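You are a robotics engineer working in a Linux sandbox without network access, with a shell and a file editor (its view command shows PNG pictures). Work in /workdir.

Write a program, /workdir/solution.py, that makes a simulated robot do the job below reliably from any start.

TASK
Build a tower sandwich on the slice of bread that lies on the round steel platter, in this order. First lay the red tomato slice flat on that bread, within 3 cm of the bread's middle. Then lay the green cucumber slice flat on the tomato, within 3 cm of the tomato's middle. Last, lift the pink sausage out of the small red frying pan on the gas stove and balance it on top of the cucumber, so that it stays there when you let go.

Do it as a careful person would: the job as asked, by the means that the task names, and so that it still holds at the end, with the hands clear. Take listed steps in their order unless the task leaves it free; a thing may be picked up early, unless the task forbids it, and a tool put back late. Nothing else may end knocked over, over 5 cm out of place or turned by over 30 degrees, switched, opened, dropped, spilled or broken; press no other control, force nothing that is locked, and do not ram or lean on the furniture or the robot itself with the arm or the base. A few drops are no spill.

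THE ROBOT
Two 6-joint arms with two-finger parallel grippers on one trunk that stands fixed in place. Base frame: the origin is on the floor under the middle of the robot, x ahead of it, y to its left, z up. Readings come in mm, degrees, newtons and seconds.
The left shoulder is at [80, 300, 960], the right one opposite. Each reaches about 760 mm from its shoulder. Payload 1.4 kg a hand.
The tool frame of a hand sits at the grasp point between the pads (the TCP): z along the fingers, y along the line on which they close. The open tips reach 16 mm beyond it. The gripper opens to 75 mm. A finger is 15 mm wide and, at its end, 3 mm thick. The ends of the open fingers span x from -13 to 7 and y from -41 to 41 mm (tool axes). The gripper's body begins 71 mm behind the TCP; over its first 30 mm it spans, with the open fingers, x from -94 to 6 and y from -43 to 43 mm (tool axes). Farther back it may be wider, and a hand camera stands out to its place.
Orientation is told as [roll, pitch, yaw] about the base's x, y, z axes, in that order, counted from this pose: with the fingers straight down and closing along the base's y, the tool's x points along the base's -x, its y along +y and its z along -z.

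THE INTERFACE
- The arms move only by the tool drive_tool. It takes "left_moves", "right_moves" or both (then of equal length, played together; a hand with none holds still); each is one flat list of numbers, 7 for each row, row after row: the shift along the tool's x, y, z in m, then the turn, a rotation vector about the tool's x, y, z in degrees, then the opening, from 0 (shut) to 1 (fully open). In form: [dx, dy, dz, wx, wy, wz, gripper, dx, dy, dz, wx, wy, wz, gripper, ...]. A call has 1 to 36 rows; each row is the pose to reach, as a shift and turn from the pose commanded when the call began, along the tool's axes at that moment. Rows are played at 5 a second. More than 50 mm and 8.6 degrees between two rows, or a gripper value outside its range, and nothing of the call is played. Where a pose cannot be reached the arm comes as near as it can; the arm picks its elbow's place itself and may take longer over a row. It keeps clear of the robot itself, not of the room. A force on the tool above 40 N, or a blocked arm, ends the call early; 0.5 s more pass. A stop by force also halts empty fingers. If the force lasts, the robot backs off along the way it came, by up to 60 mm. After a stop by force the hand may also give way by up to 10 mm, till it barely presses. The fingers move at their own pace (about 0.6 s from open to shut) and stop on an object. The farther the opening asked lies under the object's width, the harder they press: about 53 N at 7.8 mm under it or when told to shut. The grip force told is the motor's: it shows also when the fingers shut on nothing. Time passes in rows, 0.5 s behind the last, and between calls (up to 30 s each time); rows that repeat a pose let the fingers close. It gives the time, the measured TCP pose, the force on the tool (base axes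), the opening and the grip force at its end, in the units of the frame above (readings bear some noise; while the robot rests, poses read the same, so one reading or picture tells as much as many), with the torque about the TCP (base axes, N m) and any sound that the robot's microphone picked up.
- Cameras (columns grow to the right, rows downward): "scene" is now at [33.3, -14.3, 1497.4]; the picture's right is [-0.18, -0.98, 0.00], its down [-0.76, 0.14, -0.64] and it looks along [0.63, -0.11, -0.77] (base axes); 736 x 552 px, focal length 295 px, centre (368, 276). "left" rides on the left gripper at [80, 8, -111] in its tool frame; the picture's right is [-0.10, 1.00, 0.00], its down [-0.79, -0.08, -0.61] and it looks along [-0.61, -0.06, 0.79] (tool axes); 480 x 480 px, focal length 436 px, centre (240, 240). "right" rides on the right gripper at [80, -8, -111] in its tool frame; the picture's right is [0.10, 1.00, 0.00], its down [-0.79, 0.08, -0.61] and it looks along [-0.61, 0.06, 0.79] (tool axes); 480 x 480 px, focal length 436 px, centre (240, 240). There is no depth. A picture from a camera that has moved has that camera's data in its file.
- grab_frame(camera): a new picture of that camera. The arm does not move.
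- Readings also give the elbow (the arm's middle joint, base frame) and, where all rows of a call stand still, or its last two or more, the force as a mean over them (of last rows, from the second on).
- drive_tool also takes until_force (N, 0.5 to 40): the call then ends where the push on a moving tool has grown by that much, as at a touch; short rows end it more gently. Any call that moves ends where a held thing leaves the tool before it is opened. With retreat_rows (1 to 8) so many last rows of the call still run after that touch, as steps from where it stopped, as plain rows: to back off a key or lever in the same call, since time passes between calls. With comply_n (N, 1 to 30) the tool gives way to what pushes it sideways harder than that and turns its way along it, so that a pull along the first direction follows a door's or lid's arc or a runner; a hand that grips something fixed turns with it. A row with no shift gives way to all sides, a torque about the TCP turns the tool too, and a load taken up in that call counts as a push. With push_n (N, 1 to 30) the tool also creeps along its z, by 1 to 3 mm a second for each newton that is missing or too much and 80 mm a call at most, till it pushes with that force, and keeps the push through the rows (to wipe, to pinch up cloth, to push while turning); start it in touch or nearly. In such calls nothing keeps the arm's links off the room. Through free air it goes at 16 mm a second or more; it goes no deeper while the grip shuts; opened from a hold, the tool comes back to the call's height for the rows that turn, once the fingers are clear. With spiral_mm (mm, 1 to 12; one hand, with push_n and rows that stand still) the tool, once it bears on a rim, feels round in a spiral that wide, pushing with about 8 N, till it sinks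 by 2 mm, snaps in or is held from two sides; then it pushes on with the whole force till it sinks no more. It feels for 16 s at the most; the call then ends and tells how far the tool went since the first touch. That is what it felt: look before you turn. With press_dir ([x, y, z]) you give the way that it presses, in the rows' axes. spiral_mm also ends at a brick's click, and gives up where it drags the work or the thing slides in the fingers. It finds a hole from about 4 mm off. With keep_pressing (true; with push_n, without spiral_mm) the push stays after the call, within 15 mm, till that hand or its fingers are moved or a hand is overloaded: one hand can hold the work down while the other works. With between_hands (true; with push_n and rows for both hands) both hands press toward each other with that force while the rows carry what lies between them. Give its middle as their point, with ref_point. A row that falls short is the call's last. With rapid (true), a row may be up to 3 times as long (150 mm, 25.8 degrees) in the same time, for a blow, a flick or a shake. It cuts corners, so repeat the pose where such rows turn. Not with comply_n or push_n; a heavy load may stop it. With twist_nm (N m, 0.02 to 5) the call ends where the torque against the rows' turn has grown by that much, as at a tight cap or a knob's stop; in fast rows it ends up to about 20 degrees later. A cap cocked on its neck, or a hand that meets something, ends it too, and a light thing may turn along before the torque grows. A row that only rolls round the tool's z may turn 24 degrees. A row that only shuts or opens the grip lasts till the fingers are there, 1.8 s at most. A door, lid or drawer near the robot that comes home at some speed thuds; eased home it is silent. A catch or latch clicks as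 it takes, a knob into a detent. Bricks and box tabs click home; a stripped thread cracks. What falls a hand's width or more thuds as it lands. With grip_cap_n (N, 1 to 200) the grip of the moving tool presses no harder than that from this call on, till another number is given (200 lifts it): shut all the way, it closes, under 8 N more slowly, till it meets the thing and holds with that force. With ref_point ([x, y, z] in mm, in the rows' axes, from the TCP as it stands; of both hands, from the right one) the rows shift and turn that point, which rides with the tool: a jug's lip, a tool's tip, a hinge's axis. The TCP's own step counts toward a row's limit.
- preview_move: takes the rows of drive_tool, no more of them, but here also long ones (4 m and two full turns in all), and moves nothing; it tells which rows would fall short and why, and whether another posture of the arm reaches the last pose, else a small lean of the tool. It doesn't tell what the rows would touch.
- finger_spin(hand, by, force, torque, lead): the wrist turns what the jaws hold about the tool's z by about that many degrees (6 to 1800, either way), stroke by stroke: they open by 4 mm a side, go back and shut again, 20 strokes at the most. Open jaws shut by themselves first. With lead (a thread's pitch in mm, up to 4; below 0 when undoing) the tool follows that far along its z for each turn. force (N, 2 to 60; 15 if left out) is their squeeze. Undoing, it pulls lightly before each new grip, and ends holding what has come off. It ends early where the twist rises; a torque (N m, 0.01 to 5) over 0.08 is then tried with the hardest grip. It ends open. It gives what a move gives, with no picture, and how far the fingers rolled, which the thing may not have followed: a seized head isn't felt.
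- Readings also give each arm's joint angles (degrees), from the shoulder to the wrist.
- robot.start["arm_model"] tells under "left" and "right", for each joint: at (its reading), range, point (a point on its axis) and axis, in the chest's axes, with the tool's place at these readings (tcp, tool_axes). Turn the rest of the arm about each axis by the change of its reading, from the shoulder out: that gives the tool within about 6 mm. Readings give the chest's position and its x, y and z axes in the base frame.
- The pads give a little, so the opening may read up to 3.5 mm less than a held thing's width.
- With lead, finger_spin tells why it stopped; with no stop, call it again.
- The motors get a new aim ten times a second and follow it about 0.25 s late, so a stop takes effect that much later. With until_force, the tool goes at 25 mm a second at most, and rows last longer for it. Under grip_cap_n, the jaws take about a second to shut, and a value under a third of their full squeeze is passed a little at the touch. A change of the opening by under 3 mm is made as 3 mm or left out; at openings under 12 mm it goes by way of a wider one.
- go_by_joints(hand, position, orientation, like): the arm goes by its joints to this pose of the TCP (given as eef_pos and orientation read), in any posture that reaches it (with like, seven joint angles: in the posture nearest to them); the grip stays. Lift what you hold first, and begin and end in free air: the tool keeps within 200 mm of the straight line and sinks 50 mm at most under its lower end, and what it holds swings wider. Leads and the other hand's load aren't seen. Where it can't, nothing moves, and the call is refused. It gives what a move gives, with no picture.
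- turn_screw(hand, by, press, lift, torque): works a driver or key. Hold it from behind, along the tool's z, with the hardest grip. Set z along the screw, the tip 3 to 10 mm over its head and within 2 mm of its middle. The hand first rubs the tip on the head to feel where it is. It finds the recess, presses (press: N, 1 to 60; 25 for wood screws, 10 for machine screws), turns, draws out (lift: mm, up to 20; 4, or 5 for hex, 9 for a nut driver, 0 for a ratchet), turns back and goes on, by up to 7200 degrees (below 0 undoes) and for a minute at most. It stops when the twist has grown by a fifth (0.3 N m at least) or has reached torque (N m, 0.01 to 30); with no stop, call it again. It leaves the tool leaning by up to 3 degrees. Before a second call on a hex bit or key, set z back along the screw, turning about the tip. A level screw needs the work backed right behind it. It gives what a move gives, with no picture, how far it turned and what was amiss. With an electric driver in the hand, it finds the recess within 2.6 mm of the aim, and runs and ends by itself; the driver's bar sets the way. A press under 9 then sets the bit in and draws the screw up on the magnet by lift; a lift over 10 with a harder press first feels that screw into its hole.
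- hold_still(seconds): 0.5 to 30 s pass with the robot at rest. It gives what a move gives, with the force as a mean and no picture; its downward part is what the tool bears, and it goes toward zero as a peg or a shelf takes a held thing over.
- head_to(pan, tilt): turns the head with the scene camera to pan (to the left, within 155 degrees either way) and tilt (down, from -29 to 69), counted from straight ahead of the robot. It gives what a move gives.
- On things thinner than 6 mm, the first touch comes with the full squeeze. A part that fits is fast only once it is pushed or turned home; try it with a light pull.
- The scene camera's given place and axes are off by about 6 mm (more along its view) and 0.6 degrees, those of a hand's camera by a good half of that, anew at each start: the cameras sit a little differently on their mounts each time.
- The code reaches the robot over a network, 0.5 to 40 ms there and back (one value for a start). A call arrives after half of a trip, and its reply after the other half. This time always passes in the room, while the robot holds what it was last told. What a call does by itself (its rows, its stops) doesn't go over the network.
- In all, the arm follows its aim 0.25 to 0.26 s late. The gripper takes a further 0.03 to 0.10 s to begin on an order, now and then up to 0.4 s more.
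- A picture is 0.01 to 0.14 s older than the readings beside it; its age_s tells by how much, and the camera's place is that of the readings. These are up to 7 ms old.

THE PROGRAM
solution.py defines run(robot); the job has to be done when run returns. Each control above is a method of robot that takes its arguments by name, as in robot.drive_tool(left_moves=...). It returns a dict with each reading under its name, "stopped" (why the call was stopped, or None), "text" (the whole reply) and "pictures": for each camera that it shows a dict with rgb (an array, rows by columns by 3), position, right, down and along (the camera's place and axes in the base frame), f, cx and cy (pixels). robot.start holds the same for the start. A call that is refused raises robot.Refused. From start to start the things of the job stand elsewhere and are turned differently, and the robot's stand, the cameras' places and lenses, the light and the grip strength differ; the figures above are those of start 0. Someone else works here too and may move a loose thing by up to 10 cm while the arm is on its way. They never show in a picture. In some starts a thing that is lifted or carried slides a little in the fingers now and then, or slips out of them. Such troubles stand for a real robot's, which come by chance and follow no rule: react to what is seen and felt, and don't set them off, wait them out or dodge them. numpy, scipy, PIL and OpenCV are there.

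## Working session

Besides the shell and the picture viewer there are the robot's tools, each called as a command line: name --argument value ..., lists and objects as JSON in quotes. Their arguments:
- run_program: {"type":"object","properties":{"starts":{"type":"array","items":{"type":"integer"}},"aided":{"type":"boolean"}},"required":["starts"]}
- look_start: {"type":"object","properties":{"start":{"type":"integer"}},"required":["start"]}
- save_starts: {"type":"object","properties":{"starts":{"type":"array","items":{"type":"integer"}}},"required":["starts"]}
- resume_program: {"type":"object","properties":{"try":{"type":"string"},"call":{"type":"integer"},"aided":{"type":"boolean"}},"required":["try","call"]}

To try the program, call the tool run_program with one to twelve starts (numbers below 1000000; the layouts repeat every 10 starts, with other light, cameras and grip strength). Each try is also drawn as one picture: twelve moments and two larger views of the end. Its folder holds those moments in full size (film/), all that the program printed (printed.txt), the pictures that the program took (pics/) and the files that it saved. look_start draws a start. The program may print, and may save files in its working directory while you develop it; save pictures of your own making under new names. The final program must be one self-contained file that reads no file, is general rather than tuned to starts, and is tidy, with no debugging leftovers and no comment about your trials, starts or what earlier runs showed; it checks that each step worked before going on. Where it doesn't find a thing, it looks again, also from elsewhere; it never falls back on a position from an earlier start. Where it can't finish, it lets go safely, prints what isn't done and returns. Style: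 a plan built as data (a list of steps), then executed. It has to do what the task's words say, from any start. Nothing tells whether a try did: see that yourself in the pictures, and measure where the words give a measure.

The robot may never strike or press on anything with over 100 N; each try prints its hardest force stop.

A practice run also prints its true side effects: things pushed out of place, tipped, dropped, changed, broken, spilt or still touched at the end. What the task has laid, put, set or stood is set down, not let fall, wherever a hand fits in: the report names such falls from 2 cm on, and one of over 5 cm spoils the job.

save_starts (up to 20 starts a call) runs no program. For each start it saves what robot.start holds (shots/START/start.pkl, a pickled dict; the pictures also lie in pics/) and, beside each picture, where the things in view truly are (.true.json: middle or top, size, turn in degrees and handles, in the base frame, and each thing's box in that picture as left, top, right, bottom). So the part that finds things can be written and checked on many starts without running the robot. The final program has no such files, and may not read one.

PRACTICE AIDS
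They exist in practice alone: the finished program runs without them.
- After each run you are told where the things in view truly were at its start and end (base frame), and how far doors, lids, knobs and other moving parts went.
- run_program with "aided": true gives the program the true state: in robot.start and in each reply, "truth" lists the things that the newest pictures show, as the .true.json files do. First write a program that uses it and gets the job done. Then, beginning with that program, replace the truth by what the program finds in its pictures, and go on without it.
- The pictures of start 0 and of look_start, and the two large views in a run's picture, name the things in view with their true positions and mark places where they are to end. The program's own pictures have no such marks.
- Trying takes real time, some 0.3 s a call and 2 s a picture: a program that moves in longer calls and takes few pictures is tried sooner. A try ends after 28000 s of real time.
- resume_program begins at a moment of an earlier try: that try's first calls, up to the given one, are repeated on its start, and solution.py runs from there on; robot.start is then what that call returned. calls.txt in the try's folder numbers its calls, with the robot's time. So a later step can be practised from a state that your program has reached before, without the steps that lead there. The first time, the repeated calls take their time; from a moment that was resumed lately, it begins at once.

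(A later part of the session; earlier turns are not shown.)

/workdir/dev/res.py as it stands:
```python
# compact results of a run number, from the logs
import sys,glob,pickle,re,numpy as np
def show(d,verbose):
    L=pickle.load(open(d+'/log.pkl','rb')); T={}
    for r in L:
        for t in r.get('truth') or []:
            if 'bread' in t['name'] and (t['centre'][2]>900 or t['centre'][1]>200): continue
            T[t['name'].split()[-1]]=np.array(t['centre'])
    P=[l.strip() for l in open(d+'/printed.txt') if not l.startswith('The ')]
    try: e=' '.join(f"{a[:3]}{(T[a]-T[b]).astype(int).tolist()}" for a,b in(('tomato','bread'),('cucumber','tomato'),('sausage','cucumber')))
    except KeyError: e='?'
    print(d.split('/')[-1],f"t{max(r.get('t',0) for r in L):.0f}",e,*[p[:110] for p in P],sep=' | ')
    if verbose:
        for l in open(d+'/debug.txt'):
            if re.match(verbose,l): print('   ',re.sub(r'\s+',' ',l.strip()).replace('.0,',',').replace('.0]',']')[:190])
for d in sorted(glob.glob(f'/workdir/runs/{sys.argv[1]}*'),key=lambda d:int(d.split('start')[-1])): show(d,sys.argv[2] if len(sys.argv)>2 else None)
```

run_program --starts '[110,111,112,113,114,115,116,117,118,119]' --aided true

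```text
start 110: the program ran to its end; ended at 200 s after 155 calls; force stops 0; side effects: none; picture: runs/022_start110/film.png
truly, at the start (base frame, mm): slice of tomato middle [410.0, -439.0, 804.0], turned 165.0 degrees; slice of bread middle [468.0, -27.0, 824.0]; slice of cucumber middle [420.0, -220.0, 817.0], turned 180.0 degrees; sausage middle [738.0, -348.0, 903.0]; steel platter middle [468.0, -25.0, 825.0], turned 180.0 degrees; chopping board middle [463.0, -88.0, 807.0], turned 180.0 degrees; right press dial middle [611.0, -115.0, 864.0], turned to 0.0 degrees (shut 0.0, open 240.0); drip tray middle [629.0, 46.0, 915.0], turned 180.0 degrees; left press dial middle [611.0, 150.0, 864.0], turned to 0.0 degrees (shut 0.0, open 240.0); red frying pan middle [651.0, -320.0, 920.0], turned 174.0 degrees; stove knob middle [604.0, -575.0, 846.0], turned to 0.0 degrees (shut 0.0, open 150.0); drink jug middle [452.0, -680.0, 883.0], turned 180.0 degrees
truly, at the end (base frame, mm): slice of tomato middle [468.0, -24.0, 834.0], turned -139.0 degrees; slice of bread middle [468.0, -27.0, 824.0]; slice of cucumber middle [464.0, -25.0, 841.0], turned -167.0 degrees; sausage middle [465.0, -23.0, 854.0]; steel platter middle [468.0, -25.0, 825.0], turned 180.0 degrees; left press dial middle [611.0, 150.0, 864.0], turned to 0.0 degrees (shut 0.0, open 240.0); drip tray middle [629.0, 46.0, 915.0], turned 180.0 degrees; chopping board middle [463.0, -88.0, 807.0], turned 180.0 degrees; right press dial middle [611.0, -115.0, 864.0], turned to 0.0 degrees (shut 0.0, open 240.0); slice of bread middle [719.0, 113.0, 979.0]; slice of bread middle [719.0, 113.0, 966.0]; slice of bread middle [719.0, 114.0, 991.0]; slice of bread middle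 [718.0, 113.0, 1004.0]; jug lid middle [452.0, -680.0, 980.0], turned 180.0 degrees; left press lid middle [817.0, 166.0, 1051.0], turned to 17.5 degrees (shut 0.0, open 42.0); drink jug middle [452.0, -680.0, 883.0], turned 180.0 degrees
truly, parts that move: right press dial turns from 0 (shut) to 240 (open) degrees: 0 at the start, 0 to 0 on the way, 0 at the end; left press dial turns from 0 (shut) to 240 (open) degrees: 0 at the start, 0 to 0 on the way, 0 at the end; stove knob turns from 0 (shut) to 150 (open) degrees: 0 at the start, 0 to 0 on the way, 0 at the end; left press lid turns from 0 (shut) to 42 (open) degrees: 17.5 at the start, 17.5 to 17.5 on the way, 17.5 at the end; cartridge lever slides from 0 (shut) to 30 (open) mm: 30 at the start, 30 to 30 on the way, 30 at the end; right press lid turns from 0 (shut) to 42 (open) degrees: 20.5 at the start, 20.5 to 20.5 on the way, 20.5 at the end; cartridge cover turns from 0 (shut) to 92 (open) degrees: -0 at the start, -0 to -0 on the way, -0 at the end
The tomato slice lies on the bread.
The cucumber slice lies on the tomato slice.
The sausage lies on the cucumber slice.

start 111: the program ran to its end; ended at 280 s after 186 calls; force stops 0; side effects: slice of tomato was let fall 2 cm into its place; picture: runs/022_start111/film.png
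truly, at the start (base frame, mm): slice of tomato middle [452.0, -552.0, 804.0], turned 112.0 degrees; slice of bread middle [468.0, -27.0, 824.0]; slice of cucumber middle [420.0, -220.0, 817.0], turned 180.0 degrees; sausage middle [738.0, -348.0, 903.0]; steel platter middle [468.0, -25.0, 825.0], turned 180.0 degrees; chopping board middle [463.0, -88.0, 807.0], turned 180.0 degrees; drip tray middle [629.0, 46.0, 915.0], turned 180.0 degrees; left press dial middle [611.0, 150.0, 864.0], turned to 0.0 degrees (shut 0.0, open 240.0); right press dial middle [611.0, -115.0, 864.0], turned to 0.0 degrees (shut 0.0, open 240.0); red frying pan middle [651.0, -320.0, 920.0], turned 174.0 degrees
truly, at the end (base frame, mm): slice of tomato middle [459.0, -26.0, 834.0], turned -117.0 degrees; slice of bread middle [468.0, -27.0, 824.0]; slice of cucumber middle [452.0, -21.0, 841.0], turned -165.0 degrees; sausage middle [474.0, -18.0, 851.0]; steel platter middle [468.0, -25.0, 825.0], turned -180.0 degrees; left press dial middle [611.0, 150.0, 864.0], turned to 0.0 degrees (shut 0.0, open 240.0); drip tray middle [629.0, 46.0, 915.0], turned 180.0 degrees; chopping board middle [463.0, -88.0, 807.0], turned 180.0 degrees; slice of bread middle [719.0, 113.0, 966.0]; slice of bread middle [719.0, 113.0, 979.0]; slice of bread middle [719.0, 114.0, 991.0]; slice of bread middle [718.0, 113.0, 1004.0]; right press dial middle [611.0, -115.0, 864.0], turned to 0.0 degrees (shut 0.0, open 240.0); jug lid middle [452.0, -680.0, 980.0], turned 180.0 degrees; left press lid middle [817.0, 166.0, 1051.0], turned to 17.5 degrees (shut 0.0, open 42.0); drink jug middle [452.0, -680.0, 883.0], turned 180.0 degrees
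truly, parts that move: left press dial turns from 0 (shut) to 240 (open) degrees: 0 at the start, 0 to 0 on the way, 0 at the end; right press dial turns from 0 (shut) to 240 (open) degrees: 0 at the start, 0 to 0 on the way, 0 at the end; left press lid turns from 0 (shut) to 42 (open) degrees: 17.5 at the start, 17.5 to 17.5 on the way, 17.5 at the end; cartridge lever slides from 0 (shut) to 30 (open) mm: 30 at the start, 30 to 30 on the way, 30 at the end; stove knob turns from 0 (shut) to 150 (open) degrees: 0 at the start, 0 to 0 on the way, 0 at the end; griddle dial turns from 0 (shut) to 240 (open) degrees: 0 at the start, 0 to 0 on the way, 0 at the end; cartridge cover turns from 0 (shut) to 92 (open) degrees: -0 at the start, -0 to -0 on the way, -0 at the end; right press lid turns from 0 (shut) to 42 (open) degrees: 20.5 at the start, 20.5 to 20.5 on the way, 20.5 at the end
Trouble with the tomato slice: stopped in row 29 (right hand): the held thing left the tool.
The tomato slice lies on the bread.
The cucumber slice lies on the tomato slice.
Trouble with the sausage: the sausage is not in its place on the cucumber slice.
Trouble with the sausage: the sausage slipped out of the hand.
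The sausage lies on the cucumber slice.

start 112: the program ran to its end; ended at 187 s after 146 calls; force stops 0; side effects: none; picture: runs/022_start112/film.png
truly, at the start (base frame, mm): slice of tomato middle [363.0, -488.0, 804.0], turned 42.0 degrees; slice of bread middle [368.0, -27.0, 824.0]; slice of cucumber middle [320.0, -220.0, 817.0], turned 180.0 degrees; sausage middle [638.0, -348.0, 903.0]; steel platter middle [368.0, -25.0, 825.0], turned 180.0 degrees; chopping board middle [363.0, -88.0, 807.0], turned 180.0 degrees; drip tray middle [529.0, 46.0, 915.0], turned 180.0 degrees; right press dial middle [511.0, -115.0, 864.0], turned to 0.0 degrees (shut 0.0, open 240.0); red frying pan middle [551.0, -320.0, 920.0], turned 174.0 degrees; left press dial middle [511.0, 150.0, 864.0], turned to 0.0 degrees (shut 0.0, open 240.0); stove knob middle [504.0, -575.0, 846.0], turned to 0.0 degrees (shut 0.0, open 150.0); gas stove middle [651.0, -429.0, 844.0], turned 180.0 degrees; drink jug middle [352.0, -680.0, 883.0], turned 180.0 degrees; cartridge cover middle [650.0, -571.0, 883.0], turned to -0.0 degrees (shut 0.0, open 92.0)
truly, at the end (base frame, mm): slice of tomato middle [369.0, -24.0, 834.0], turned 123.0 degrees; slice of bread middle [368.0, -27.0, 824.0]; slice of cucumber middle [370.0, -24.0, 841.0], turned -155.0 degrees; sausage middle [369.0, -24.0, 855.0]; steel platter middle [368.0, -25.0, 825.0], turned 180.0 degrees; left press dial middle [511.0, 150.0, 864.0], turned to 0.0 degrees (shut 0.0, open 240.0); drip tray middle [529.0, 46.0, 915.0], turned 180.0 degrees; chopping board middle [363.0, -88.0, 807.0], turned 180.0 degrees; slice of bread middle [619.0, 113.0, 966.0]; slice of bread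 middle [619.0, 113.0, 979.0]; slice of bread middle [619.0, 114.0, 991.0]; slice of bread middle [618.0, 113.0, 1004.0]; jug lid middle [352.0, -680.0, 980.0], turned 180.0 degrees; right press dial middle [511.0, -115.0, 864.0], turned to 0.0 degrees (shut 0.0, open 240.0); drink jug middle [352.0, -680.0, 883.0], turned 180.0 degrees; left press lid middle [717.0, 166.0, 1051.0], turned to 17.5 degrees (shut 0.0, open 42.0)
truly, parts that move: right press dial turns from 0 (shut) to 240 (open) degrees: 0 at the start, 0 to 0 on the way, 0 at the end; left press dial turns from 0 (shut) to 240 (open) degrees: 0 at the start, 0 to 0 on the way, 0 at the end; stove knob turns from 0 (shut) to 150 (open) degrees: 0 at the start, 0 to 0 on the way, 0 at the end; cartridge cover turns from 0 (shut) to 92 (open) degrees: -0 at the start, -0 to -0 on the way, -0 at the end; right counter drawer slides from 0 (shut) to 380 (open) mm: 0 at the start, 0 to 0 on the way, 0 at the end; left press lid turns from 0 (shut) to 42 (open) degrees: 17.5 at the start, 17.5 to 17.5 on the way, 17.5 at the end; cartridge lever slides from 0 (shut) to 30 (open) mm: 30 at the start, 30 to 30 on the way, 30 at the end; right press lid turns from 0 (shut) to 42 (open) degrees: 20.5 at the start, 20.5 to 20.5 on the way, 20.5 at the end
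The tomato slice lies on the bread.
The cucumber slice lies on the tomato slice.
The sausage lies on the cucumber slice.

start 113: the program ran to its end; ended at 192 s after 151 calls; force stops 0; side effects: none; picture: runs/022_start113/film.png
truly, at the start (base frame, mm): slice of tomato middle [360.0, -377.0, 804.0], turned 162.0 degrees; slice of bread middle [368.0, -27.0, 824.0]; slice of cucumber middle [320.0, -220.0, 817.0], turned 180.0 degrees; sausage middle [638.0, -348.0, 903.0]; chopping board middle [363.0, -88.0, 807.0], turned 180.0 degrees; left press dial middle [511.0, 150.0, 864.0], turned to 0.0 degrees (shut 0.0, open 240.0); right press dial middle [511.0, -115.0, 864.0], turned to 0.0 degrees (shut 0.0, open 240.0); steel platter middle [368.0, -25.0, 825.0], turned 180.0 degrees; red frying pan middle [551.0, -320.0, 920.0], turned 174.0 degrees; drip tray middle [529.0, 46.0, 915.0], turned 180.0 degrees; slice of bread middle [618.0, 113.0, 1004.0]; slice of bread middle [619.0, 114.0, 991.0]; slice of bread middle [619.0, 113.0, 979.0]; slice of bread middle [619.0, 113.0, 966.0]; stove knob middle [504.0, -575.0, 846.0], turned to 0.0 degrees (shut 0.0, open 150.0); gas stove middle [651.0, -429.0, 844.0], turned 180.0 degrees
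truly, at the end (base frame, mm): slice of tomato middle [369.0, -25.0, 834.0], turned -143.0 degrees; slice of bread middle [368.0, -27.0, 824.0]; slice of cucumber middle [374.0, -20.0, 841.0], turned -160.0 degrees; sausage middle [368.0, -22.0, 855.0]; steel platter middle [368.0, -25.0, 825.0], turned 180.0 degrees; left press dial middle [511.0, 150.0, 864.0], turned to 0.0 degrees (shut 0.0, open 240.0); drip tray middle [529.0, 46.0, 915.0], turned 180.0 degrees; chopping board middle [363.0, -88.0, 807.0], turned 180.0 degrees; slice of bread middle [619.0, 113.0, 966.0]; slice of bread middle [619.0, 113.0, 979.0]; right press dial middle [511.0, -115.0, 864.0], turned to 0.0 degrees (shut 0.0, open 240.0); slice of bread middle [619.0, 114.0, 991.0]; slice of bread middle [618.0, 113.0, 1004.0]; jug lid middle [352.0, -680.0, 980.0], turned 180.0 degrees; drink jug middle [352.0, -680.0, 883.0], turned 180.0 degrees; left press lid middle [717.0, 166.0, 1051.0], turned to 17.5 degrees (shut 0.0, open 42.0)
truly, parts that move: left press dial turns from 0 (shut) to 240 (open) degrees: 0 at the start, 0 to 0 on the way, 0 at the end; right press dial turns from 0 (shut) to 240 (open) degrees: 0 at the start, 0 to 0 on the way, 0 at the end; stove knob turns from 0 (shut) to 150 (open) degrees: 0 at the start, 0 to 0 on the way, 0 at the end; right counter drawer slides from 0 (shut) to 380 (open) mm: 0 at the start, 0 to 0 on the way, 0 at the end; left press lid turns from 0 (shut) to 42 (open) degrees: 17.5 at the start, 17.5 to 17.5 on the way, 17.5 at the end; cartridge lever slides from 0 (shut) to 30 (open) mm: 30 at the start, 30 to 30 on the way, 30 at the end; right press lid turns from 0 (shut) to 42 (open) degrees: 20.5 at the start, 20.5 to 20.5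 on the way, 20.5 at the end; cartridge cover turns from 0 (shut) to 92 (open) degrees: -0 at the start, -0 to -0 on the way, -0 at the end
The tomato slice lies on the bread.
The cucumber slice lies on the tomato slice.
The sausage lies on the cucumber slice.

start 114: the program ran to its end; ended at 652 s after 482 calls; force stops 0; side effects: none; picture: runs/022_start114/film.png
truly, at the start (base frame, mm): slice of tomato middle [491.0, -456.0, 804.0], turned -46.0 degrees; slice of bread middle [468.0, 23.0, 824.0]; slice of cucumber middle [420.0, -170.0, 817.0], turned 180.0 degrees; sausage middle [738.0, -298.0, 903.0]; jug lid middle [452.0, -630.0, 980.0], turned 180.0 degrees; steel platter middle [468.0, 25.0, 825.0], turned 180.0 degrees; drink jug middle [452.0, -630.0, 883.0], turned 180.0 degrees; chopping board middle [463.0, -38.0, 807.0], turned 180.0 degrees; drip tray middle [629.0, 96.0, 915.0], turned 180.0 degrees; right press dial middle [611.0, -65.0, 864.0], turned to 0.0 degrees (shut 0.0, open 240.0); stove knob middle [604.0, -525.0, 846.0], turned to 0.0 degrees (shut 0.0, open 150.0); griddle dial middle [553.0, -745.0, 925.0], turned to 0.0 degrees (shut 0.0, open 240.0); cartridge lever middle [605.0, -457.0, 828.0], slid to 30.0 (shut 0.0, open 30.0); steel dish middle [457.0, -805.0, 825.0], turned -160.0 degrees; steel dish middle [458.0, -805.0, 816.0], turned 180.0 degrees; milk pan middle [585.0, -710.0, 1077.0], turned -176.0 degrees
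truly, at the end (base frame, mm): slice of tomato middle [471.0, 13.0, 834.0], turned 11.0 degrees; slice of bread middle [471.0, 11.0, 824.0]; slice of cucumber middle [473.0, 12.0, 841.0], turned -163.0 degrees; sausage middle [473.0, 10.0, 853.0]; steel platter middle [468.0, 24.0, 825.0], turned -180.0 degrees; left press dial middle [611.0, 200.0, 864.0], turned to 0.0 degrees (shut 0.0, open 240.0); drip tray middle [629.0, 96.0, 915.0], turned 180.0 degrees; chopping board middle [463.0, -38.0, 807.0], turned 180.0 degrees; slice of bread middle [719.0, 163.0, 979.0]; slice of bread middle [720.0, 163.0, 966.0]; slice of bread middle [718.0, 163.0, 1004.0]; slice of bread middle [719.0, 164.0, 991.0]; right press dial middle [611.0, -65.0, 864.0], turned to 0.0 degrees (shut 0.0, open 240.0); jug lid middle [452.0, -630.0, 980.0], turned 180.0 degrees; drink jug middle [452.0, -630.0, 883.0], turned 180.0 degrees; left press lid middle [817.0, 216.0, 1051.0], turned to 17.5 degrees (shut 0.0, open 42.0)
truly, parts that move: right press dial turns from 0 (shut) to 240 (open) degrees: 0 at the start, 0 to 0 on the way, 0 at the end; stove knob turns from 0 (shut) to 150 (open) degrees: 0 at the start, 0 to 0 on the way, 0 at the end; griddle dial turns from 0 (shut) to 240 (open) degrees: 0 at the start, 0 to 0 on the way, 0 at the end; cartridge lever slides from 0 (shut) to 30 (open) mm: 30 at the start, 30 to 30 on the way, 30 at the end; left press dial turns from 0 (shut) to 240 (open) degrees: 0 at the start, 0 to 0 on the way, 0 at the end; left press lid turns from 0 (shut) to 42 (open) degrees: 17.5 at the start, 17.5 to 17.5 on the way, 17.5 at the end; cartridge cover turns from 0 (shut) to 92 (open) degrees: -0 at the start, -0 to -0 on the way, -0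 at the end; right press lid turns from 0 (shut) to 42 (open) degrees: 20.5 at the start, 20.5 to 20.5 on the way, 20.5 at the end
The tomato slice lies on the bread.
The cucumber slice lies on the tomato slice.
Trouble with the sausage: the sausage is not in its place on the cucumber slice.
Trouble with the sausage: the sausage slipped out of the hand.
Trouble with the sausage: the sausage slipped out of the hand.
Trouble with the sausage: the sausage slipped out of the hand.
Trouble with the sausage: the cucumber slice has left the tomato slice.
Trouble with the cucumber slice: the cucumber slice slipped out of the hand.
The cucumber slice lies on the tomato slice.
The sausage lies on the cucumber slice.

start 115: the program ran to its end; ended at 253 s after 195 calls; force stops 0; side effects: none; picture: runs/022_start115/film.png
truly, at the start (base frame, mm): slice of tomato middle [412.0, -505.0, 804.0], turned -79.0 degrees; slice of bread middle [468.0, -27.0, 824.0]; slice of cucumber middle [420.0, -220.0, 817.0], turned 180.0 degrees; sausage middle [738.0, -348.0, 903.0]; jug lid middle [452.0, -680.0, 980.0], turned 180.0 degrees; drink jug middle [452.0, -680.0, 883.0], turned 180.0 degrees; left press dial middle [611.0, 150.0, 864.0], turned to 0.0 degrees (shut 0.0, open 240.0); steel platter middle [468.0, -25.0, 825.0], turned 180.0 degrees; drip tray middle [629.0, 46.0, 915.0], turned 180.0 degrees; stove knob middle [604.0, -575.0, 846.0], turned to 0.0 degrees (shut 0.0, open 150.0); cartridge lever middle [605.0, -507.0, 828.0], slid to 30.0 (shut 0.0, open 30.0)
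truly, at the end (base frame, mm): slice of tomato middle [469.0, -24.0, 834.0], turned -54.0 degrees; slice of bread middle [470.0, -19.0, 824.0]; slice of cucumber middle [467.0, -26.0, 841.0], turned -159.0 degrees; sausage middle [467.0, -35.0, 854.0]; steel platter middle [472.0, -23.0, 825.0], turned 174.0 degrees; left press dial middle [611.0, 150.0, 864.0], turned to 0.0 degrees (shut 0.0, open 240.0); drip tray middle [629.0, 46.0, 915.0], turned 180.0 degrees; chopping board middle [463.0, -88.0, 807.0], turned 180.0 degrees; right press dial middle [611.0, -115.0, 864.0], turned to 0.0 degrees (shut 0.0, open 240.0); slice of bread middle [719.0, 113.0, 966.0]; slice of bread middle [719.0, 113.0, 979.0]; slice of bread middle [719.0, 114.0, 991.0]; slice of bread middle [718.0, 113.0, 1004.0]; jug lid middle [452.0, -680.0, 980.0], turned 180.0 degrees; drink jug middle [452.0, -680.0, 883.0], turned 180.0 degrees; left press lid middle [817.0, 166.0, 1051.0], turned to 17.5 degrees (shut 0.0, open 42.0)
truly, parts that move: left press dial turns from 0 (shut) to 240 (open) degrees: 0 at the start, 0 to 0 on the way, 0 at the end; stove knob turns from 0 (shut) to 150 (open) degrees: 0 at the start, 0 to 0 on the way, 0 at the end; cartridge lever slides from 0 (shut) to 30 (open) mm: 30 at the start, 30 to 30 on the way, 30 at the end; right press dial turns from 0 (shut) to 240 (open) degrees: 0 at the start, 0 to 0 on the way, 0 at the end; left press lid turns from 0 (shut) to 42 (open) degrees: 17.5 at the start, 17.5 to 17.5 on the way, 17.5 at the end; right press lid turns from 0 (shut) to 42 (open) degrees: 20.5 at the start, 20.5 to 20.5 on the way, 20.5 at the end; cartridge cover turns from 0 (shut) to 92 (open) degrees: -0 at the start, -0 to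 -0 on the way, -0 at the end
Trouble with the tomato slice: stopped in row 25 (right hand): the held thing left the tool.
The tomato slice lies on the bread.
The cucumber slice lies on the tomato slice.
The sausage lies on the cucumber slice.

start 116: the program ran to its end; ended at 205 s after 153 calls; force stops 0; side effects: none; picture: runs/022_start116/film.png
truly, at the start (base frame, mm): slice of tomato middle [381.0, -441.0, 804.0], turned -97.0 degrees; slice of bread middle [418.0, 23.0, 824.0]; slice of cucumber middle [370.0, -170.0, 817.0], turned 180.0 degrees; sausage middle [688.0, -298.0, 903.0]; steel platter middle [418.0, 25.0, 825.0], turned 180.0 degrees; chopping board middle [413.0, -38.0, 807.0], turned 180.0 degrees; drip tray middle [579.0, 96.0, 915.0], turned 180.0 degrees; red frying pan middle [601.0, -270.0, 920.0], turned 174.0 degrees; cartridge lever middle [555.0, -457.0, 828.0], slid to 30.0 (shut 0.0, open 30.0); right press dial middle [561.0, -65.0, 864.0], turned to 0.0 degrees (shut 0.0, open 240.0); stove knob middle [554.0, -525.0, 846.0], turned to 0.0 degrees (shut 0.0, open 150.0); drink jug middle [402.0, -630.0, 883.0], turned 180.0 degrees; gas stove middle [701.0, -379.0, 844.0], turned 180.0 degrees; slice of bread middle [668.0, 163.0, 1004.0]
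truly, at the end (base frame, mm): slice of tomato middle [410.0, 23.0, 834.0], turned -35.0 degrees; slice of bread middle [418.0, 23.0, 824.0]; slice of cucumber middle [401.0, 18.0, 841.0], turned -158.0 degrees; sausage middle [404.0, 21.0, 855.0]; steel platter middle [418.0, 25.0, 825.0], turned 180.0 degrees; left press dial middle [561.0, 200.0, 864.0], turned to 0.0 degrees (shut 0.0, open 240.0); drip tray middle [579.0, 96.0, 915.0], turned 180.0 degrees; chopping board middle [413.0, -38.0, 807.0], turned 180.0 degrees; slice of bread middle [669.0, 163.0, 979.0]; slice of bread middle [670.0, 163.0, 966.0]; right press dial middle [561.0, -65.0, 864.0], turned to 0.0 degrees (shut 0.0, open 240.0); slice of bread middle [669.0, 164.0, 991.0]; slice of bread middle [668.0, 163.0, 1004.0]; jug lid middle [402.0, -630.0, 980.0], turned 180.0 degrees; drink jug middle [402.0, -630.0, 883.0], turned 180.0 degrees; left press lid middle [767.0, 216.0, 1051.0], turned to 17.5 degrees (shut 0.0, open 42.0)
truly, parts that move: cartridge lever slides from 0 (shut) to 30 (open) mm: 30 at the start, 30 to 30 on the way, 30 at the end; right press dial turns from 0 (shut) to 240 (open) degrees: 0 at the start, 0 to 0 on the way, 0 at the end; stove knob turns from 0 (shut) to 150 (open) degrees: 0 at the start, 0 to 0 on the way, 0 at the end; left press dial turns from 0 (shut) to 240 (open) degrees: 0 at the start, 0 to 0 on the way, 0 at the end; left press lid turns from 0 (shut) to 42 (open) degrees: 17.5 at the start, 17.5 to 17.5 on the way, 17.5 at the end; right press lid turns from 0 (shut) to 42 (open) degrees: 20.5 at the start, 20.5 to 20.5 on the way, 20.5 at the end; griddle dial turns from 0 (shut) to 240 (open) degrees: 0 at the start, 0 to 0 on the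 way, 0 at the end; cartridge cover turns from 0 (shut) to 92 (open) degrees: -0 at the start, -0 to -0 on the way, -0 at the end
The tomato slice lies on the bread.
The cucumber slice lies on the tomato slice.
The sausage lies on the cucumber slice.

start 117: the program ran to its end; ended at 199 s after 151 calls; force stops 0; side effects: none; picture: runs/022_start117/film.png
truly, at the start (base frame, mm): slice of tomato middle [473.0, -439.0, 804.0], turned 19.0 degrees; slice of bread middle [418.0, 23.0, 824.0]; slice of cucumber middle [370.0, -170.0, 817.0], turned 180.0 degrees; sausage middle [688.0, -298.0, 903.0]; steel platter middle [418.0, 25.0, 825.0], turned 180.0 degrees; chopping board middle [413.0, -38.0, 807.0], turned 180.0 degrees; drip tray middle [579.0, 96.0, 915.0], turned 180.0 degrees; right press dial middle [561.0, -65.0, 864.0], turned to 0.0 degrees (shut 0.0, open 240.0); red frying pan middle [601.0, -270.0, 920.0], turned 174.0 degrees; slice of bread middle [668.0, 163.0, 1004.0]; cartridge lever middle [555.0, -457.0, 828.0], slid to 30.0 (shut 0.0, open 30.0)
truly, at the end (base frame, mm): slice of tomato middle [419.0, 23.0, 834.0], turned 55.0 degrees; slice of bread middle [418.0, 23.0, 824.0]; slice of cucumber middle [413.0, 18.0, 841.0], turned -159.0 degrees; sausage middle [412.0, 20.0, 855.0]; steel platter middle [418.0, 25.0, 825.0], turned 180.0 degrees; left press dial middle [561.0, 200.0, 864.0], turned to 0.0 degrees (shut 0.0, open 240.0); drip tray middle [579.0, 96.0, 915.0], turned 180.0 degrees; chopping board middle [413.0, -38.0, 807.0], turned 180.0 degrees; slice of bread middle [670.0, 163.0, 966.0]; slice of bread middle [669.0, 163.0, 979.0]; slice of bread middle [669.0, 164.0,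 991.0]; slice of bread middle [668.0, 163.0, 1004.0]; right press dial middle [561.0, -65.0, 864.0], turned to 0.0 degrees (shut 0.0, open 240.0); jug lid middle [402.0, -630.0, 980.0], turned 180.0 degrees; drink jug middle [402.0, -630.0, 883.0], turned 180.0 degrees; left press lid middle [767.0, 216.0, 1051.0], turned to 17.5 degrees (shut 0.0, open 42.0)
truly, parts that move: right press dial turns from 0 (shut) to 240 (open) degrees: 0 at the start, 0 to 0 on the way, 0 at the end; cartridge lever slides from 0 (shut) to 30 (open) mm: 30 at the start, 30 to 30 on the way, 30 at the end; left press dial turns from 0 (shut) to 240 (open) degrees: 0 at the start, 0 to 0 on the way, 0 at the end; left press lid turns from 0 (shut) to 42 (open) degrees: 17.5 at the start, 17.5 to 17.5 on the way, 17.5 at the end; stove knob turns from 0 (shut) to 150 (open) degrees: 0 at the start, 0 to 0 on the way, 0 at the end; cartridge cover turns from 0 (shut) to 92 (open) degrees: -0 at the start, -0 to -0 on the way, -0 at the end; right press lid turns from 0 (shut) to 42 (open) degrees: 20.5 at the start, 20.5 to 20.5 on the way, 20.5 at the end; griddle dial turns from 0 (shut) to 240 (open) degrees: 0 at the start, 0 to 0 on the way, 0 at the end
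The tomato slice lies on the bread.
The cucumber slice lies on the tomato slice.
The sausage lies on the cucumber slice.

start 118: the program ran to its end; ended at 230 s after 183 calls; force stops 0; side effects: none; picture: runs/022_start118/film.png
truly, at the start (base frame, mm): slice of tomato middle [224.0, -364.0, 804.0], turned 73.0 degrees; slice of bread middle [318.0, 23.0, 824.0]; slice of cucumber middle [270.0, -170.0, 817.0], turned 180.0 degrees; sausage middle [588.0, -298.0, 903.0]; steel platter middle [318.0, 25.0, 825.0], turned 180.0 degrees; drip tray middle [479.0, 96.0, 915.0], turned 180.0 degrees; chopping board middle [313.0, -38.0, 807.0], turned 180.0 degrees; red frying pan middle [501.0, -270.0, 920.0], turned 174.0 degrees; right press dial middle [461.0, -65.0, 864.0], turned to 0.0 degrees (shut 0.0, open 240.0); stove knob middle [454.0, -525.0, 846.0], turned to 0.0 degrees (shut 0.0, open 150.0); gas stove middle [601.0, -379.0, 844.0], turned 180.0 degrees; drink jug middle [302.0, -630.0, 883.0], turned 180.0 degrees; cartridge cover middle [600.0, -521.0, 883.0], turned to -0.0 degrees (shut 0.0, open 92.0); right press lid middle [670.0, -28.0, 1058.0], turned to 20.5 degrees (shut 0.0, open 42.0); left press lid middle [667.0, 216.0, 1051.0], turned to 17.5 degrees (shut 0.0, open 42.0)
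truly, at the end (base frame, mm): slice of tomato middle [316.0, 25.0, 834.0], turned 96.0 degrees; slice of bread middle [318.0, 23.0, 824.0]; slice of cucumber middle [316.0, 25.0, 841.0], turned -177.0 degrees; sausage middle [321.0, 21.0, 854.0]; steel platter middle [318.0, 25.0, 825.0], turned 180.0 degrees; left press dial middle [461.0, 200.0, 864.0], turned to 0.0 degrees (shut 0.0, open 240.0); drip tray middle [479.0, 96.0, 915.0], turned 180.0 degrees; chopping board middle [313.0, -38.0, 807.0], turned 180.0 degrees; jug lid middle [302.0, -630.0, 980.0], turned 180.0 degrees; drink jug middle [302.0, -630.0, 883.0], turned 180.0 degrees; slice of bread middle [570.0, 163.0, 966.0]; slice of bread middle [569.0, 163.0, 979.0]; slice of bread middle [569.0, 164.0, 991.0]; slice of bread middle [568.0, 163.0, 1004.0]; right press dial middle [461.0, -65.0, 864.0], turned to 0.0 degrees (shut 0.0, open 240.0); griddle dial middle [403.0, -745.0, 925.0], turned to 0.0 degrees (shut 0.0, open 240.0)
truly, parts that move: right press dial turns from 0 (shut) to 240 (open) degrees: 0 at the start, 0 to 0 on the way, 0 at the end; stove knob turns from 0 (shut) to 150 (open) degrees: 0 at the start, 0 to 0 on the way, 0 at the end; cartridge cover turns from 0 (shut) to 92 (open) degrees: -0 at the start, -0 to -0 on the way, -0 at the end; right press lid turns from 0 (shut) to 42 (open) degrees: 20.5 at the start, 20.5 to 20.5 on the way, 20.5 at the end; left press lid turns from 0 (shut) to 42 (open) degrees: 17.5 at the start, 17.5 to 17.5 on the way, 17.5 at the end; right counter drawer slides from 0 (shut) to 380 (open) mm: 0 at the start, 0 to 0 on the way, 0 at the end; griddle dial turns from 0 (shut) to 240 (open) degrees: 0 at the start, 0 to 0 on the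 way, 0 at the end; cartridge lever slides from 0 (shut) to 30 (open) mm: 30 at the start, 30 to 30 on the way, 30 at the end
Trouble with the tomato slice: stopped in row 5 (right hand): the held thing left the tool.
The tomato slice lies on the bread.
The cucumber slice lies on the tomato slice.
The sausage lies on the cucumber slice.

start 119: the program ran to its end; ended at 201 s after 155 calls; force stops 0; side effects: cucumber broken; picture: runs/022_start119/film.png
truly, at the start (base frame, mm): slice of tomato middle [343.0, -414.0, 804.0], turned 128.0 degrees; slice of bread middle [368.0, -27.0, 824.0]; slice of cucumber middle [320.0, -220.0, 817.0], turned 180.0 degrees; sausage middle [638.0, -348.0, 903.0]; chopping board middle [363.0, -88.0, 807.0], turned 180.0 degrees; right press dial middle [511.0, -115.0, 864.0], turned to 0.0 degrees (shut 0.0, open 240.0); steel platter middle [368.0, -25.0, 825.0], turned 180.0 degrees; left press dial middle [511.0, 150.0, 864.0], turned to 0.0 degrees (shut 0.0, open 240.0); red frying pan middle [551.0, -320.0, 920.0], turned 174.0 degrees; drip tray middle [529.0, 46.0, 915.0], turned 180.0 degrees; slice of bread middle [618.0, 113.0, 1004.0]; slice of bread middle [619.0, 114.0, 991.0]; slice of bread middle [619.0, 113.0, 979.0]; slice of bread middle [619.0, 113.0, 966.0]; cartridge lever middle [505.0, -507.0, 828.0], slid to 30.0 (shut 0.0, open 30.0); gas stove middle [651.0, -429.0, 844.0], turned 180.0 degrees
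truly, at the end (base frame, mm): slice of tomato middle [370.0, -22.0, 834.0], turned -164.0 degrees; slice of bread middle [368.0, -27.0, 824.0]; slice of cucumber middle [373.0, -17.0, 841.0], turned -166.0 degrees; sausage middle [369.0, -16.0, 855.0]; left press dial middle [511.0, 150.0, 864.0], turned to 0.0 degrees (shut 0.0, open 240.0); drip tray middle [529.0, 46.0, 915.0], turned 180.0 degrees; steel platter middle [368.0, -25.0, 825.0], turned 180.0 degrees; slice of bread middle [619.0, 113.0, 979.0]; chopping board middle [363.0, -88.0, 807.0], turned 180.0 degrees; slice of bread middle [619.0, 113.0, 966.0]; slice of bread middle [619.0, 114.0, 991.0]; slice of bread middle [618.0, 113.0, 1004.0]; jug lid middle [352.0, -680.0, 980.0], turned 180.0 degrees; right press dial middle [511.0, -115.0, 864.0], turned to 0.0 degrees (shut 0.0, open 240.0); drink jug middle [352.0, -680.0, 883.0], turned 180.0 degrees; left press lid middle [717.0, 166.0, 1051.0], turned to 17.5 degrees (shut 0.0, open 42.0)
truly, parts that move: right press dial turns from 0 (shut) to 240 (open) degrees: 0 at the start, 0 to 0 on the way, 0 at the end; left press dial turns from 0 (shut) to 240 (open) degrees: 0 at the start, 0 to 0 on the way, 0 at the end; cartridge lever slides from 0 (shut) to 30 (open) mm: 30 at the start, 30 to 30 on the way, 30 at the end; stove knob turns from 0 (shut) to 150 (open) degrees: 0 at the start, 0 to 0 on the way, 0 at the end; right press lid turns from 0 (shut) to 42 (open) degrees: 20.5 at the start, 20.5 to 20.5 on the way, 20.5 at the end; right counter drawer slides from 0 (shut) to 380 (open) mm: 0 at the start, 0 to 0 on the way, 0 at the end; left press lid turns from 0 (shut) to 42 (open) degrees: 17.5 at the start, 17.5 to 17.5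 on the way, 17.5 at the end; cartridge cover turns from 0 (shut) to 92 (open) degrees: -0 at the start, -0 to -0 on the way, -0 at the end
The tomato slice lies on the bread.
The cucumber slice lies on the tomato slice.
The sausage lies on the cucumber slice.
```

```bash
cd /workdir/dev; python3 res.py 022 'PINCH' | cut -c1-150; python3 rel.py 022
```

```text
022_start110 | t200 | tom[0, 3, 10] cuc[-4, -1, 7] sau[1, 2, 13]
    PINCH tom True 51.0 3.2 moved [1. 3. 0.]
    PINCH cuc True 40.2 1.9 moved [-1. 3. 0.]
    PINCH sau True 16.4 1.5 moved [-4. -5. 0.]
022_start111 | t280 | tom[-9, 1, 10] cuc[-7, 5, 7] sau[22, 3, 10] | Trouble with the tomato slice: stopped in row 29 (right hand): the held thing left
    PINCH tom True 51.6 2.0 moved [-1. 0. 0.]
    PINCH cuc True 41.2 1.1 moved [0. 0. 0.]
    PINCH sau True 14.8 2.5 moved [-5. -7. 1.]
    PINCH sau True 11.2 1.3 moved [ 0. -1. 0.]
022_start112 | t187 | tom[1, 3, 10] cuc[1, 0, 7] sau[-1, 0, 14]
    PINCH tom True 50.8 2.3 moved [-2. -3. 0.]
    PINCH cuc True 39.8 4.3 moved [ 1. -3. 0.]
    PINCH sau True 17.0 1.2 moved [-2. -3. 0.]
022_start113 | t192 | tom[1, 2, 10] cuc[5, 5, 7] sau[-6, -2, 14]
    PINCH tom True 50.8 2.1 moved [1. 3. 0.]
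    PINCH cuc True 40.0 3.3 moved [-2. 5. 0.]
    PINCH sau True 17.4 1.3 moved [1. 1. 1.]
022_start114 | t652 | tom[0, 2, 10] cuc[2, -1, 7] sau[0, -2, 12] | Trouble with the sausage: the sausage is not in its place on the cucumber slice. | 
    PINCH tom True 49.2 3.2 moved [1. 1. 0.]
    PINCH cuc True 39.6 3.8 moved [-1. 2. 0.]
    PINCH sau True 15.9 1.7 moved [2. 2. 1.]
    PINCH sau True 20.7 1.3 moved [0. 1. 0.]
    PINCH sau True 21.6 1.0 moved [0. 0. 0.]
    PINCH sau True 17.7 1.3 moved [-1. 1. -1.]
    PINCH sau True 11.4 4.5 moved [ 0. 0. -2.]
    PINCH cuc True 40.8 1.9 moved [-9. -4. -4.]
    PINCH cuc True 41.1 0.9 moved [ 0. -1. 0.]
    PINCH sau True 18.6 1.4 moved [-1. -1. -1.]
022_start115 | t253 | tom[-1, -5, 10] cuc[-2, -2, 7] sau[0, -9, 13] | Trouble with the tomato slice: stopped in row 25 (right hand): the held thing le
    PINCH tom True 49.4 3.2 moved [0. 2. 0.]
    PINCH tom True 53.2 2.3 moved [0. 0. 0.]
    PINCH cuc True 40.0 3.1 moved [-1. 2. 0.]
    PINCH sau True 17.4 1.8 moved [-1. -2. 1.]
022_start116 | t205 | tom[-8, 0, 10] cuc[-9, -5, 7] sau[3, 3, 14]
    PINCH tom True 49.0 3.7 moved [3. 7. 0.]
    PINCH cuc True 39.8 4.0 moved [-5. 8. 0.]
    PINCH sau True 18.2 1.0 moved [2. 2. 1.]
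022_start117 | t199 | tom[1, 0, 10] cuc[-6, -5, 7] sau[-1, 2, 14]
    PINCH tom True 49.0 3.7 moved [ 0. -1. 0.]
    PINCH cuc True 40.5 2.3 moved [0. 1. 0.]
    PINCH sau True 15.4 1.8 moved [-1. -2. 1.]
022_start118 | t230 | tom[-2, 2, 10] cuc[0, 0, 7] sau[5, -4, 13] | Trouble with the tomato slice: stopped in row 5 (right hand): the held thing left t
    PINCH tom True 53.4 1.9 moved [ 0. -5. 0.]
    PINCH tom True 50.9 2.6 moved [ 0. -3. 0.]
    PINCH cuc True 40.3 3.1 moved [0. 0. 0.]
    PINCH sau True 17.5 1.0 moved [0. 0. 1.]
022_start119 | t201 | tom[2, 5, 10] cuc[3, 5, 7] sau[-4, 1, 14]
    PINCH tom True 50.7 2.1 moved [0. 6. 0.]
    PINCH cuc True 33.8 6.6 moved [-2. 5. 0.]
    PINCH sau True 17.9 1.1 moved [3. 2. 0.]
022_start110 #148 ylt34,8,55 w16.4 g1.0 pit-8 top15 fwd19 tom(-1,-1,-7) sau 1,3,3 > -2,3,-1 > -2,2,-1 > -2,2,-1 > -2,2,-1 | cuc -4,1,-1 -4,1,-1
022_start111 #140 ylt35,8,55 w14.7 g2.3 pit-2 top13 fwd6 tom(0,1,-7) sau -3,-16,2 > -3,-19,-1 > -3,-24,-3 > -8,-73,-24 > -8,-73,-24 | cuc 0,0,-1 -2,8,0
022_start111 #176 ylt18,9,6 w6.8 g2.4 pit9 top18 fwd-1 tom(3,-6,-7) sau 5,-2,19 > 21,-1,-3 > 20,-3,-4 > 20,-3,-4 > 20,-3,-4 | cuc -2,1,-1 -2,1,-1
022_start112 #139 ylt42,8,30 w17.0 g1.4 pit2 top12 fwd3 tom(1,1,-7) sau 0,3,9 > 1,1,0 > 1,1,0 > 1,1,0 > 1,1,0 | cuc 1,0,-1 1,0,-1
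022_start113 #144 ylt43,8,34 w17.4 g0.9 pit0 top13 fwd1 tom(0,0,-7) sau -1,4,7 > 1,3,0 > 1,3,0 > 1,3,0 > 1,3,0 | cuc 7,0,-1 7,0,-1
022_start114 #150 ylt37,0,61 w15.9 g1.5 pit-2 top13 fwd12 tom(2,-1,-7) sau -9,-24,0 > -10,-26,-7 > -10,-32,-9 > -12,-55,-15 > -15,-71,-23 | cuc 1,4,0 1,4,1
022_start114 #475 ylt-16,16,1 w18.6 g0.7 pit9 top14 fwd-4 tom(2,3,-7) sau 2,2,4 > 5,2,-1 > 5,0,-1 > 5,0,-1 > 5,0,-1 | cuc 5,2,0 5,2,0
022_start115 #186 ylt36,8,60 w17.4 g0.9 pit2 top13 fwd4 tom(1,0,-7) sau -6,-3,6 > -7,-4,-1 > -6,-5,-1 > -6,-7,-1 > -7,-8,-1 | cuc -1,0,-1 -1,0,-1
022_start116 #146 ylt44,8,49 w9.2 g5.1 pit-5 top18 fwd16 tom(0,-1,-7) sau -2,2,6 > -6,1,0 > -6,1,0 > -6,1,0 > -6,1,0 | cuc -10,1,-1 -10,1,-1
022_start117 #144 ylt43,8,46 w15.4 g1.3 pit-3 top14 fwd6 tom(1,-1,-7) sau -4,2,8 > -6,2,0 > -6,2,0 > -6,2,0 > -6,2,0 | cuc -7,0,-1 -7,0,-1
022_start118 #176 ylt54,0,27 w13.9 g2.0 pit-2 top14 fwd-0 tom(0,0,-7) sau 1,1,11 > 0,-1,0 > 0,-3,0 > 1,-6,-1 > 0,-6,-1 | cuc 0,0,-1 0,0,-1
022_start119 #148 ylt43,9,34 w14.3 g1.6 pit3 top14 fwd-1 tom(-1,-1,-7) sau 0,3,7 > 2,4,0 > 2,4,0 > 2,4,0 > 2,4,0 | cuc 4,0,-1 4,0,-1
```

```bash
cd /workdir/dev; grep -B7 -A8 'PINCH cuc' ../runs/022_start119/debug.txt | cut -c1-170; echo; grep -A40 'PINCH sau' ../runs/022_start116/debug.txt | grep ' at ' | awk '{print $1,$2,$(NF-6),$(NF-5),$NF}' | head -24 | tr '\n' ';'; echo; grep -h 'GAUGE sau' ../runs/022_start111/debug.txt ../runs/022_start114/debug.txt | head -20
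```

```text
  #67 t90 at [ 319.8 -210.5  831.2   19.2    0.4    0. ] lag [2.1 1.1 3.3] w 66.8 F [1.2, 0.8, 2.7] 0.1
DOWN [ 319.8 -210.5  831.2   19.2    0.4    0. ] off [0.4 0.7 2.9] press 1.0 tip 815.2 {'cuc': [320.0, -220.0, 817.0]}
  #68 t91 at [ 320.  -210.7  831.2   19.1    0.4    0. ] lag [2.3 0.9 3.3] w 66.8 F [-0.5, 0.4, 3.7] 0.0
  #69 t93 at [ 319.3 -210.2  830.5   19.     0.2    0.2] lag [1.6 1.4 2.6] w 45.8 F [-1.8, -1.1, 1.2] 0.1
  #70 t95 at [ 319.4 -210.4  830.4   19.     0.2    0.2] lag [1.7 1.2 2.5] w 36.4 F [-2.8, -0.9, 1.8] 3.9
  #71 t97 at [ 319.3 -210.2  830.4   19.     0.2    0.2] lag [1.6 1.4 2.5] w 33.8 F [-0.9, -0.2, 1.4] 6.4
  #72 t98 at [ 319.3 -210.2  830.4   19.     0.2    0.2] lag [1.6 1.4 2.5] w 33.8 F [-1.7, 0.3, 2.5] 6.6
PINCH cuc True 33.8 6.6 moved [-2.  5.  0.]
  #73 t100 at [ 315.1 -212.   863.4   19.    -1.1    0.2] lag [-2.7 -0.4 -4.5] w 33.8 F [-0.5, 0.7, -2.3] 5.4
PATH 14 zmax 888.0
  #74 t103 at [368.6 -10.  890.7  37.4   0.8   0.3] lag [ 0.7 -1.7  2.6] w 33.8 F [-4.9, -5.4, -0.2] 6.4
#75 pic left
GAUGE cuc side gap34 m0.2/1.0 this [-1.8  0.7 -0.6] all [-2.1 -0.6 -1.4]
#76 pic right
GAUGE cuc above gap34 m0.6/1.0 this [ 1.7  2.9 -2.9] all [-0.6  2.8  0.2]
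#77 pic right

#128 t172 w 9.2 5.6;#129 t179 w 9.2 5.3;#133 t180 w 9.2 5.3;#134 t181 w 9.2 5.4;#135 t182 w 9.2 5.7;#136 t183 w 9.2 5.4;#137 t183 w 9.2 5.0;#138 t184 w 9.2 5.6;#141 t185 w 9.2 5.6;#142 t186 w 9.2 4.8;#143 t186 w 9.2 5.4;#144 t187 w 9.2 6.0;#145 t188 w 9.2 5.1;#146 t190 w 25.1 0.0;#147 t191 w 37.0 0.1;#148 t193 w 37.0 0.0;#149 t194 w 75.0 0.0;#150 t197 w 75.0 0.0;#152 t201 w 75.0 0.0;
GAUGE sau above gap36 m0.6/0.9 this [ 6.8  2.1 -3.3] all [ 4.7  1.8 -1.6]
GAUGE sau side gap38 m0.6/0.6 this [  0.9 -12.2  -3.4] all [ 3.  -2.1  1.3]
GAUGE sau above gap38 m0.8/1.0 this [ 12.5 -21.1  -5.3] all [  1.4 -20.4  -3.6]
GAUGE sau side gap11 m0.6/0.6 this [ 0.3 -9.5 -4.1] all [  0.3 -18.4  -4.5]
GAUGE sau side gap18 m0.4/0.8 this [ -7.5 -13.8  -7. ] all [-10.3 -23.  -12.6]
GAUGE sau above gap18 m0.8/0.8 this [  6.6 -25.   -4.2] all [ -7.4 -23.2  -6.6]
GAUGE sau side gap12 m0.5/0.9 this [ -6.8 -13.7  -8.4] all [ -9.6 -23.8 -14.2]
GAUGE sau above gap12 m0.8/0.5 this [ 41.1 -18.   -5. ] all [ -6.8 -21.4  -7.4]
GAUGE sau side gap8 m0.5/0.9 this [ -6.4 -16.4  -8. ] all [ -6.3 -23.7  -6.8]
GAUGE sau side gap22 m0.6/1.0 this [ -6.9 -15.1  -6.4] all [ -9.9 -24.4 -12.1]
GAUGE sau above gap22 m1.0/1.0 this [ 14.1   0.6 -12.5] all [0.6 1.7 1.2]
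GAUGE sau side gap7 m0.6/1.0 this [ -5.4 -14.9  -8.7] all [ 1.4  2.3 -0.7]
GAUGE sau above gap7 m0.8/0.6 this [ 18.7  -2.6 -20.5] all [-0.4 -1.6 -2.9]
GAUGE sau side gap12 m0.6/1.0 this [ -5.2 -12.   -7. ] all [-0.5  1.1 -1.9]
GAUGE sau above gap12 m0.8/0.8 this [ 14.9  -0.3 -12.9] all [ 0.2  0.1 -1.3]
GAUGE sau side gap28 m0.5/1.0 this [-5.7 -2.5 -1.4] all [-6.1 -3.8 -2.5]
GAUGE sau above gap28 m0.8/0.8 this [ 5.4 -0.3  0.1] all [-1.6  1.8  2.9]
GAUGE sau side gap27 m0.6/0.9 this [ 2.7 -9.7 -4.7] all [  6.1 -13.9  -8.1]
GAUGE sau above gap27 m0.8/0.7 this [ 10.9   3.7 -10.7] all [ 1.3 -2.3 -0.5]
GAUGE sau side gap14 m0.6/0.9 this [ 2.5 -8.6 -4.9] all [-0.4 -1.2 -0.3]
```

```bash
cd /workdir/dev; cat above.py | head -30; grep -n 'GAUGE sau\|pic right' ../runs/022_start111/debug.txt | sed -n '18,40p' | cut -c1-120; python3 above.py sau 022_start111 022_start114
```

```text
# above.py KIND RUN_startN ... : hand pictures while gauging
import sys,pickle
from PIL import Image,ImageDraw
exec(''.join(open(f).read() for f in ('p1_things.py','p2_vision.py','p3_arm.py')))
tiles=[]
for run in sys.argv[2:]:
    run,_,sel=run.partition(':')
    L={r['n']:r for r in pickle.load(open(f'/workdir/runs/{run}/log.pkl','rb'))[1:]}; G=[g for g in pickle.load(open(f'/workdir/runs/{run}/ga.pkl','rb')) if g['cam']=='above' and g['load'][0].startswith(sys.argv[1])]
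    for g in ([G[int(i)] for i in sel.split(',')] if sel else G):
        p=L[g['n']]['pictures']['right']; v=View(p); a=p['rgb'].copy(); b=a.copy()
        for k,c in((TOMATO,(255,0,255)),(CUCUMBER,(0,255,0)),(SAUSAGE,(0,0,255))): b[v.coloured(k,3)>0]=c
        crop=lambda x:np.array(Image.fromarray(x).crop((100,0,400,240)))
        t=Image.fromarray(np.vstack([crop(a),crop(b)])); ImageDraw.Draw(t).text((2,2),f"{run} #{g['n']}",fill=(255,255,0)); tiles.append(np.array(t))
while len(tiles)%5: tiles.append(tiles[0]*0)
Image.fromarray(np.vstack([np.hstack(tiles[i:i+5]) for i in range(0,len(tiles),5)])).save('/workdir/view/a.png')
203:GAUGE sau side gap11 m0.6/0.6 this [ 0.3 -9.5 -4.1] all [  0.3 -18.4  -4.5]
204:#135 pic right
217:#145 pic right
235:#155 pic right
240:#157 pic right
275:#184 pic right
```

View /workdir/dev/view/a.png

```text
The path /workdir/dev/view/a.png does not exist. Please provide a valid path.
```

```bash
cd /workdir/dev; sed -n '172,205p' ../runs/022_start111/debug.txt | grep -v ' at ' | cut -c1-120; python3 above.py sau 022_start111:0,1,2 022_start114:0,1
```

```text
DOWN [ 731.6 -348.1  907.2  -37.2   55.9    9.1] off [ 4.  -0.4 -4.4] press 1.0 tip 888.5 {'sau': [738.0, -348.0, 903.0]
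PINCH sau True 14.8 2.5 moved [-5. -7.  1.]
PATH 23 zmax 977.0
#120 pic left
#121 pic right
GAUGE sau above gap36 m0.6/0.9 this [ 6.8  2.1 -3.3] all [ 4.7  1.8 -1.6]
PATH 4 zmax 894.0
#123 pic left
GAUGE sau side gap38 m0.6/0.6 this [  0.9 -12.2  -3.4] all [ 3.  -2.1  1.3]
#124 pic right
GAUGE sau above gap38 m0.8/1.0 this [ 12.5 -21.1  -5.3] all [  1.4 -20.4  -3.6]
#125 pic right
DOWN [469.6 -48.4 868.9  34.5  55.6   8.7] off [ 0.6  0.  -0.5] press 0.0 tip 852.8 {'tom': [459.0, -26.0, 835.0], 'bre'
#134 pic left
GAUGE sau side gap11 m0.6/0.6 this [ 0.3 -9.5 -4.1] all [  0.3 -18.4  -4.5]
#135 pic right
```

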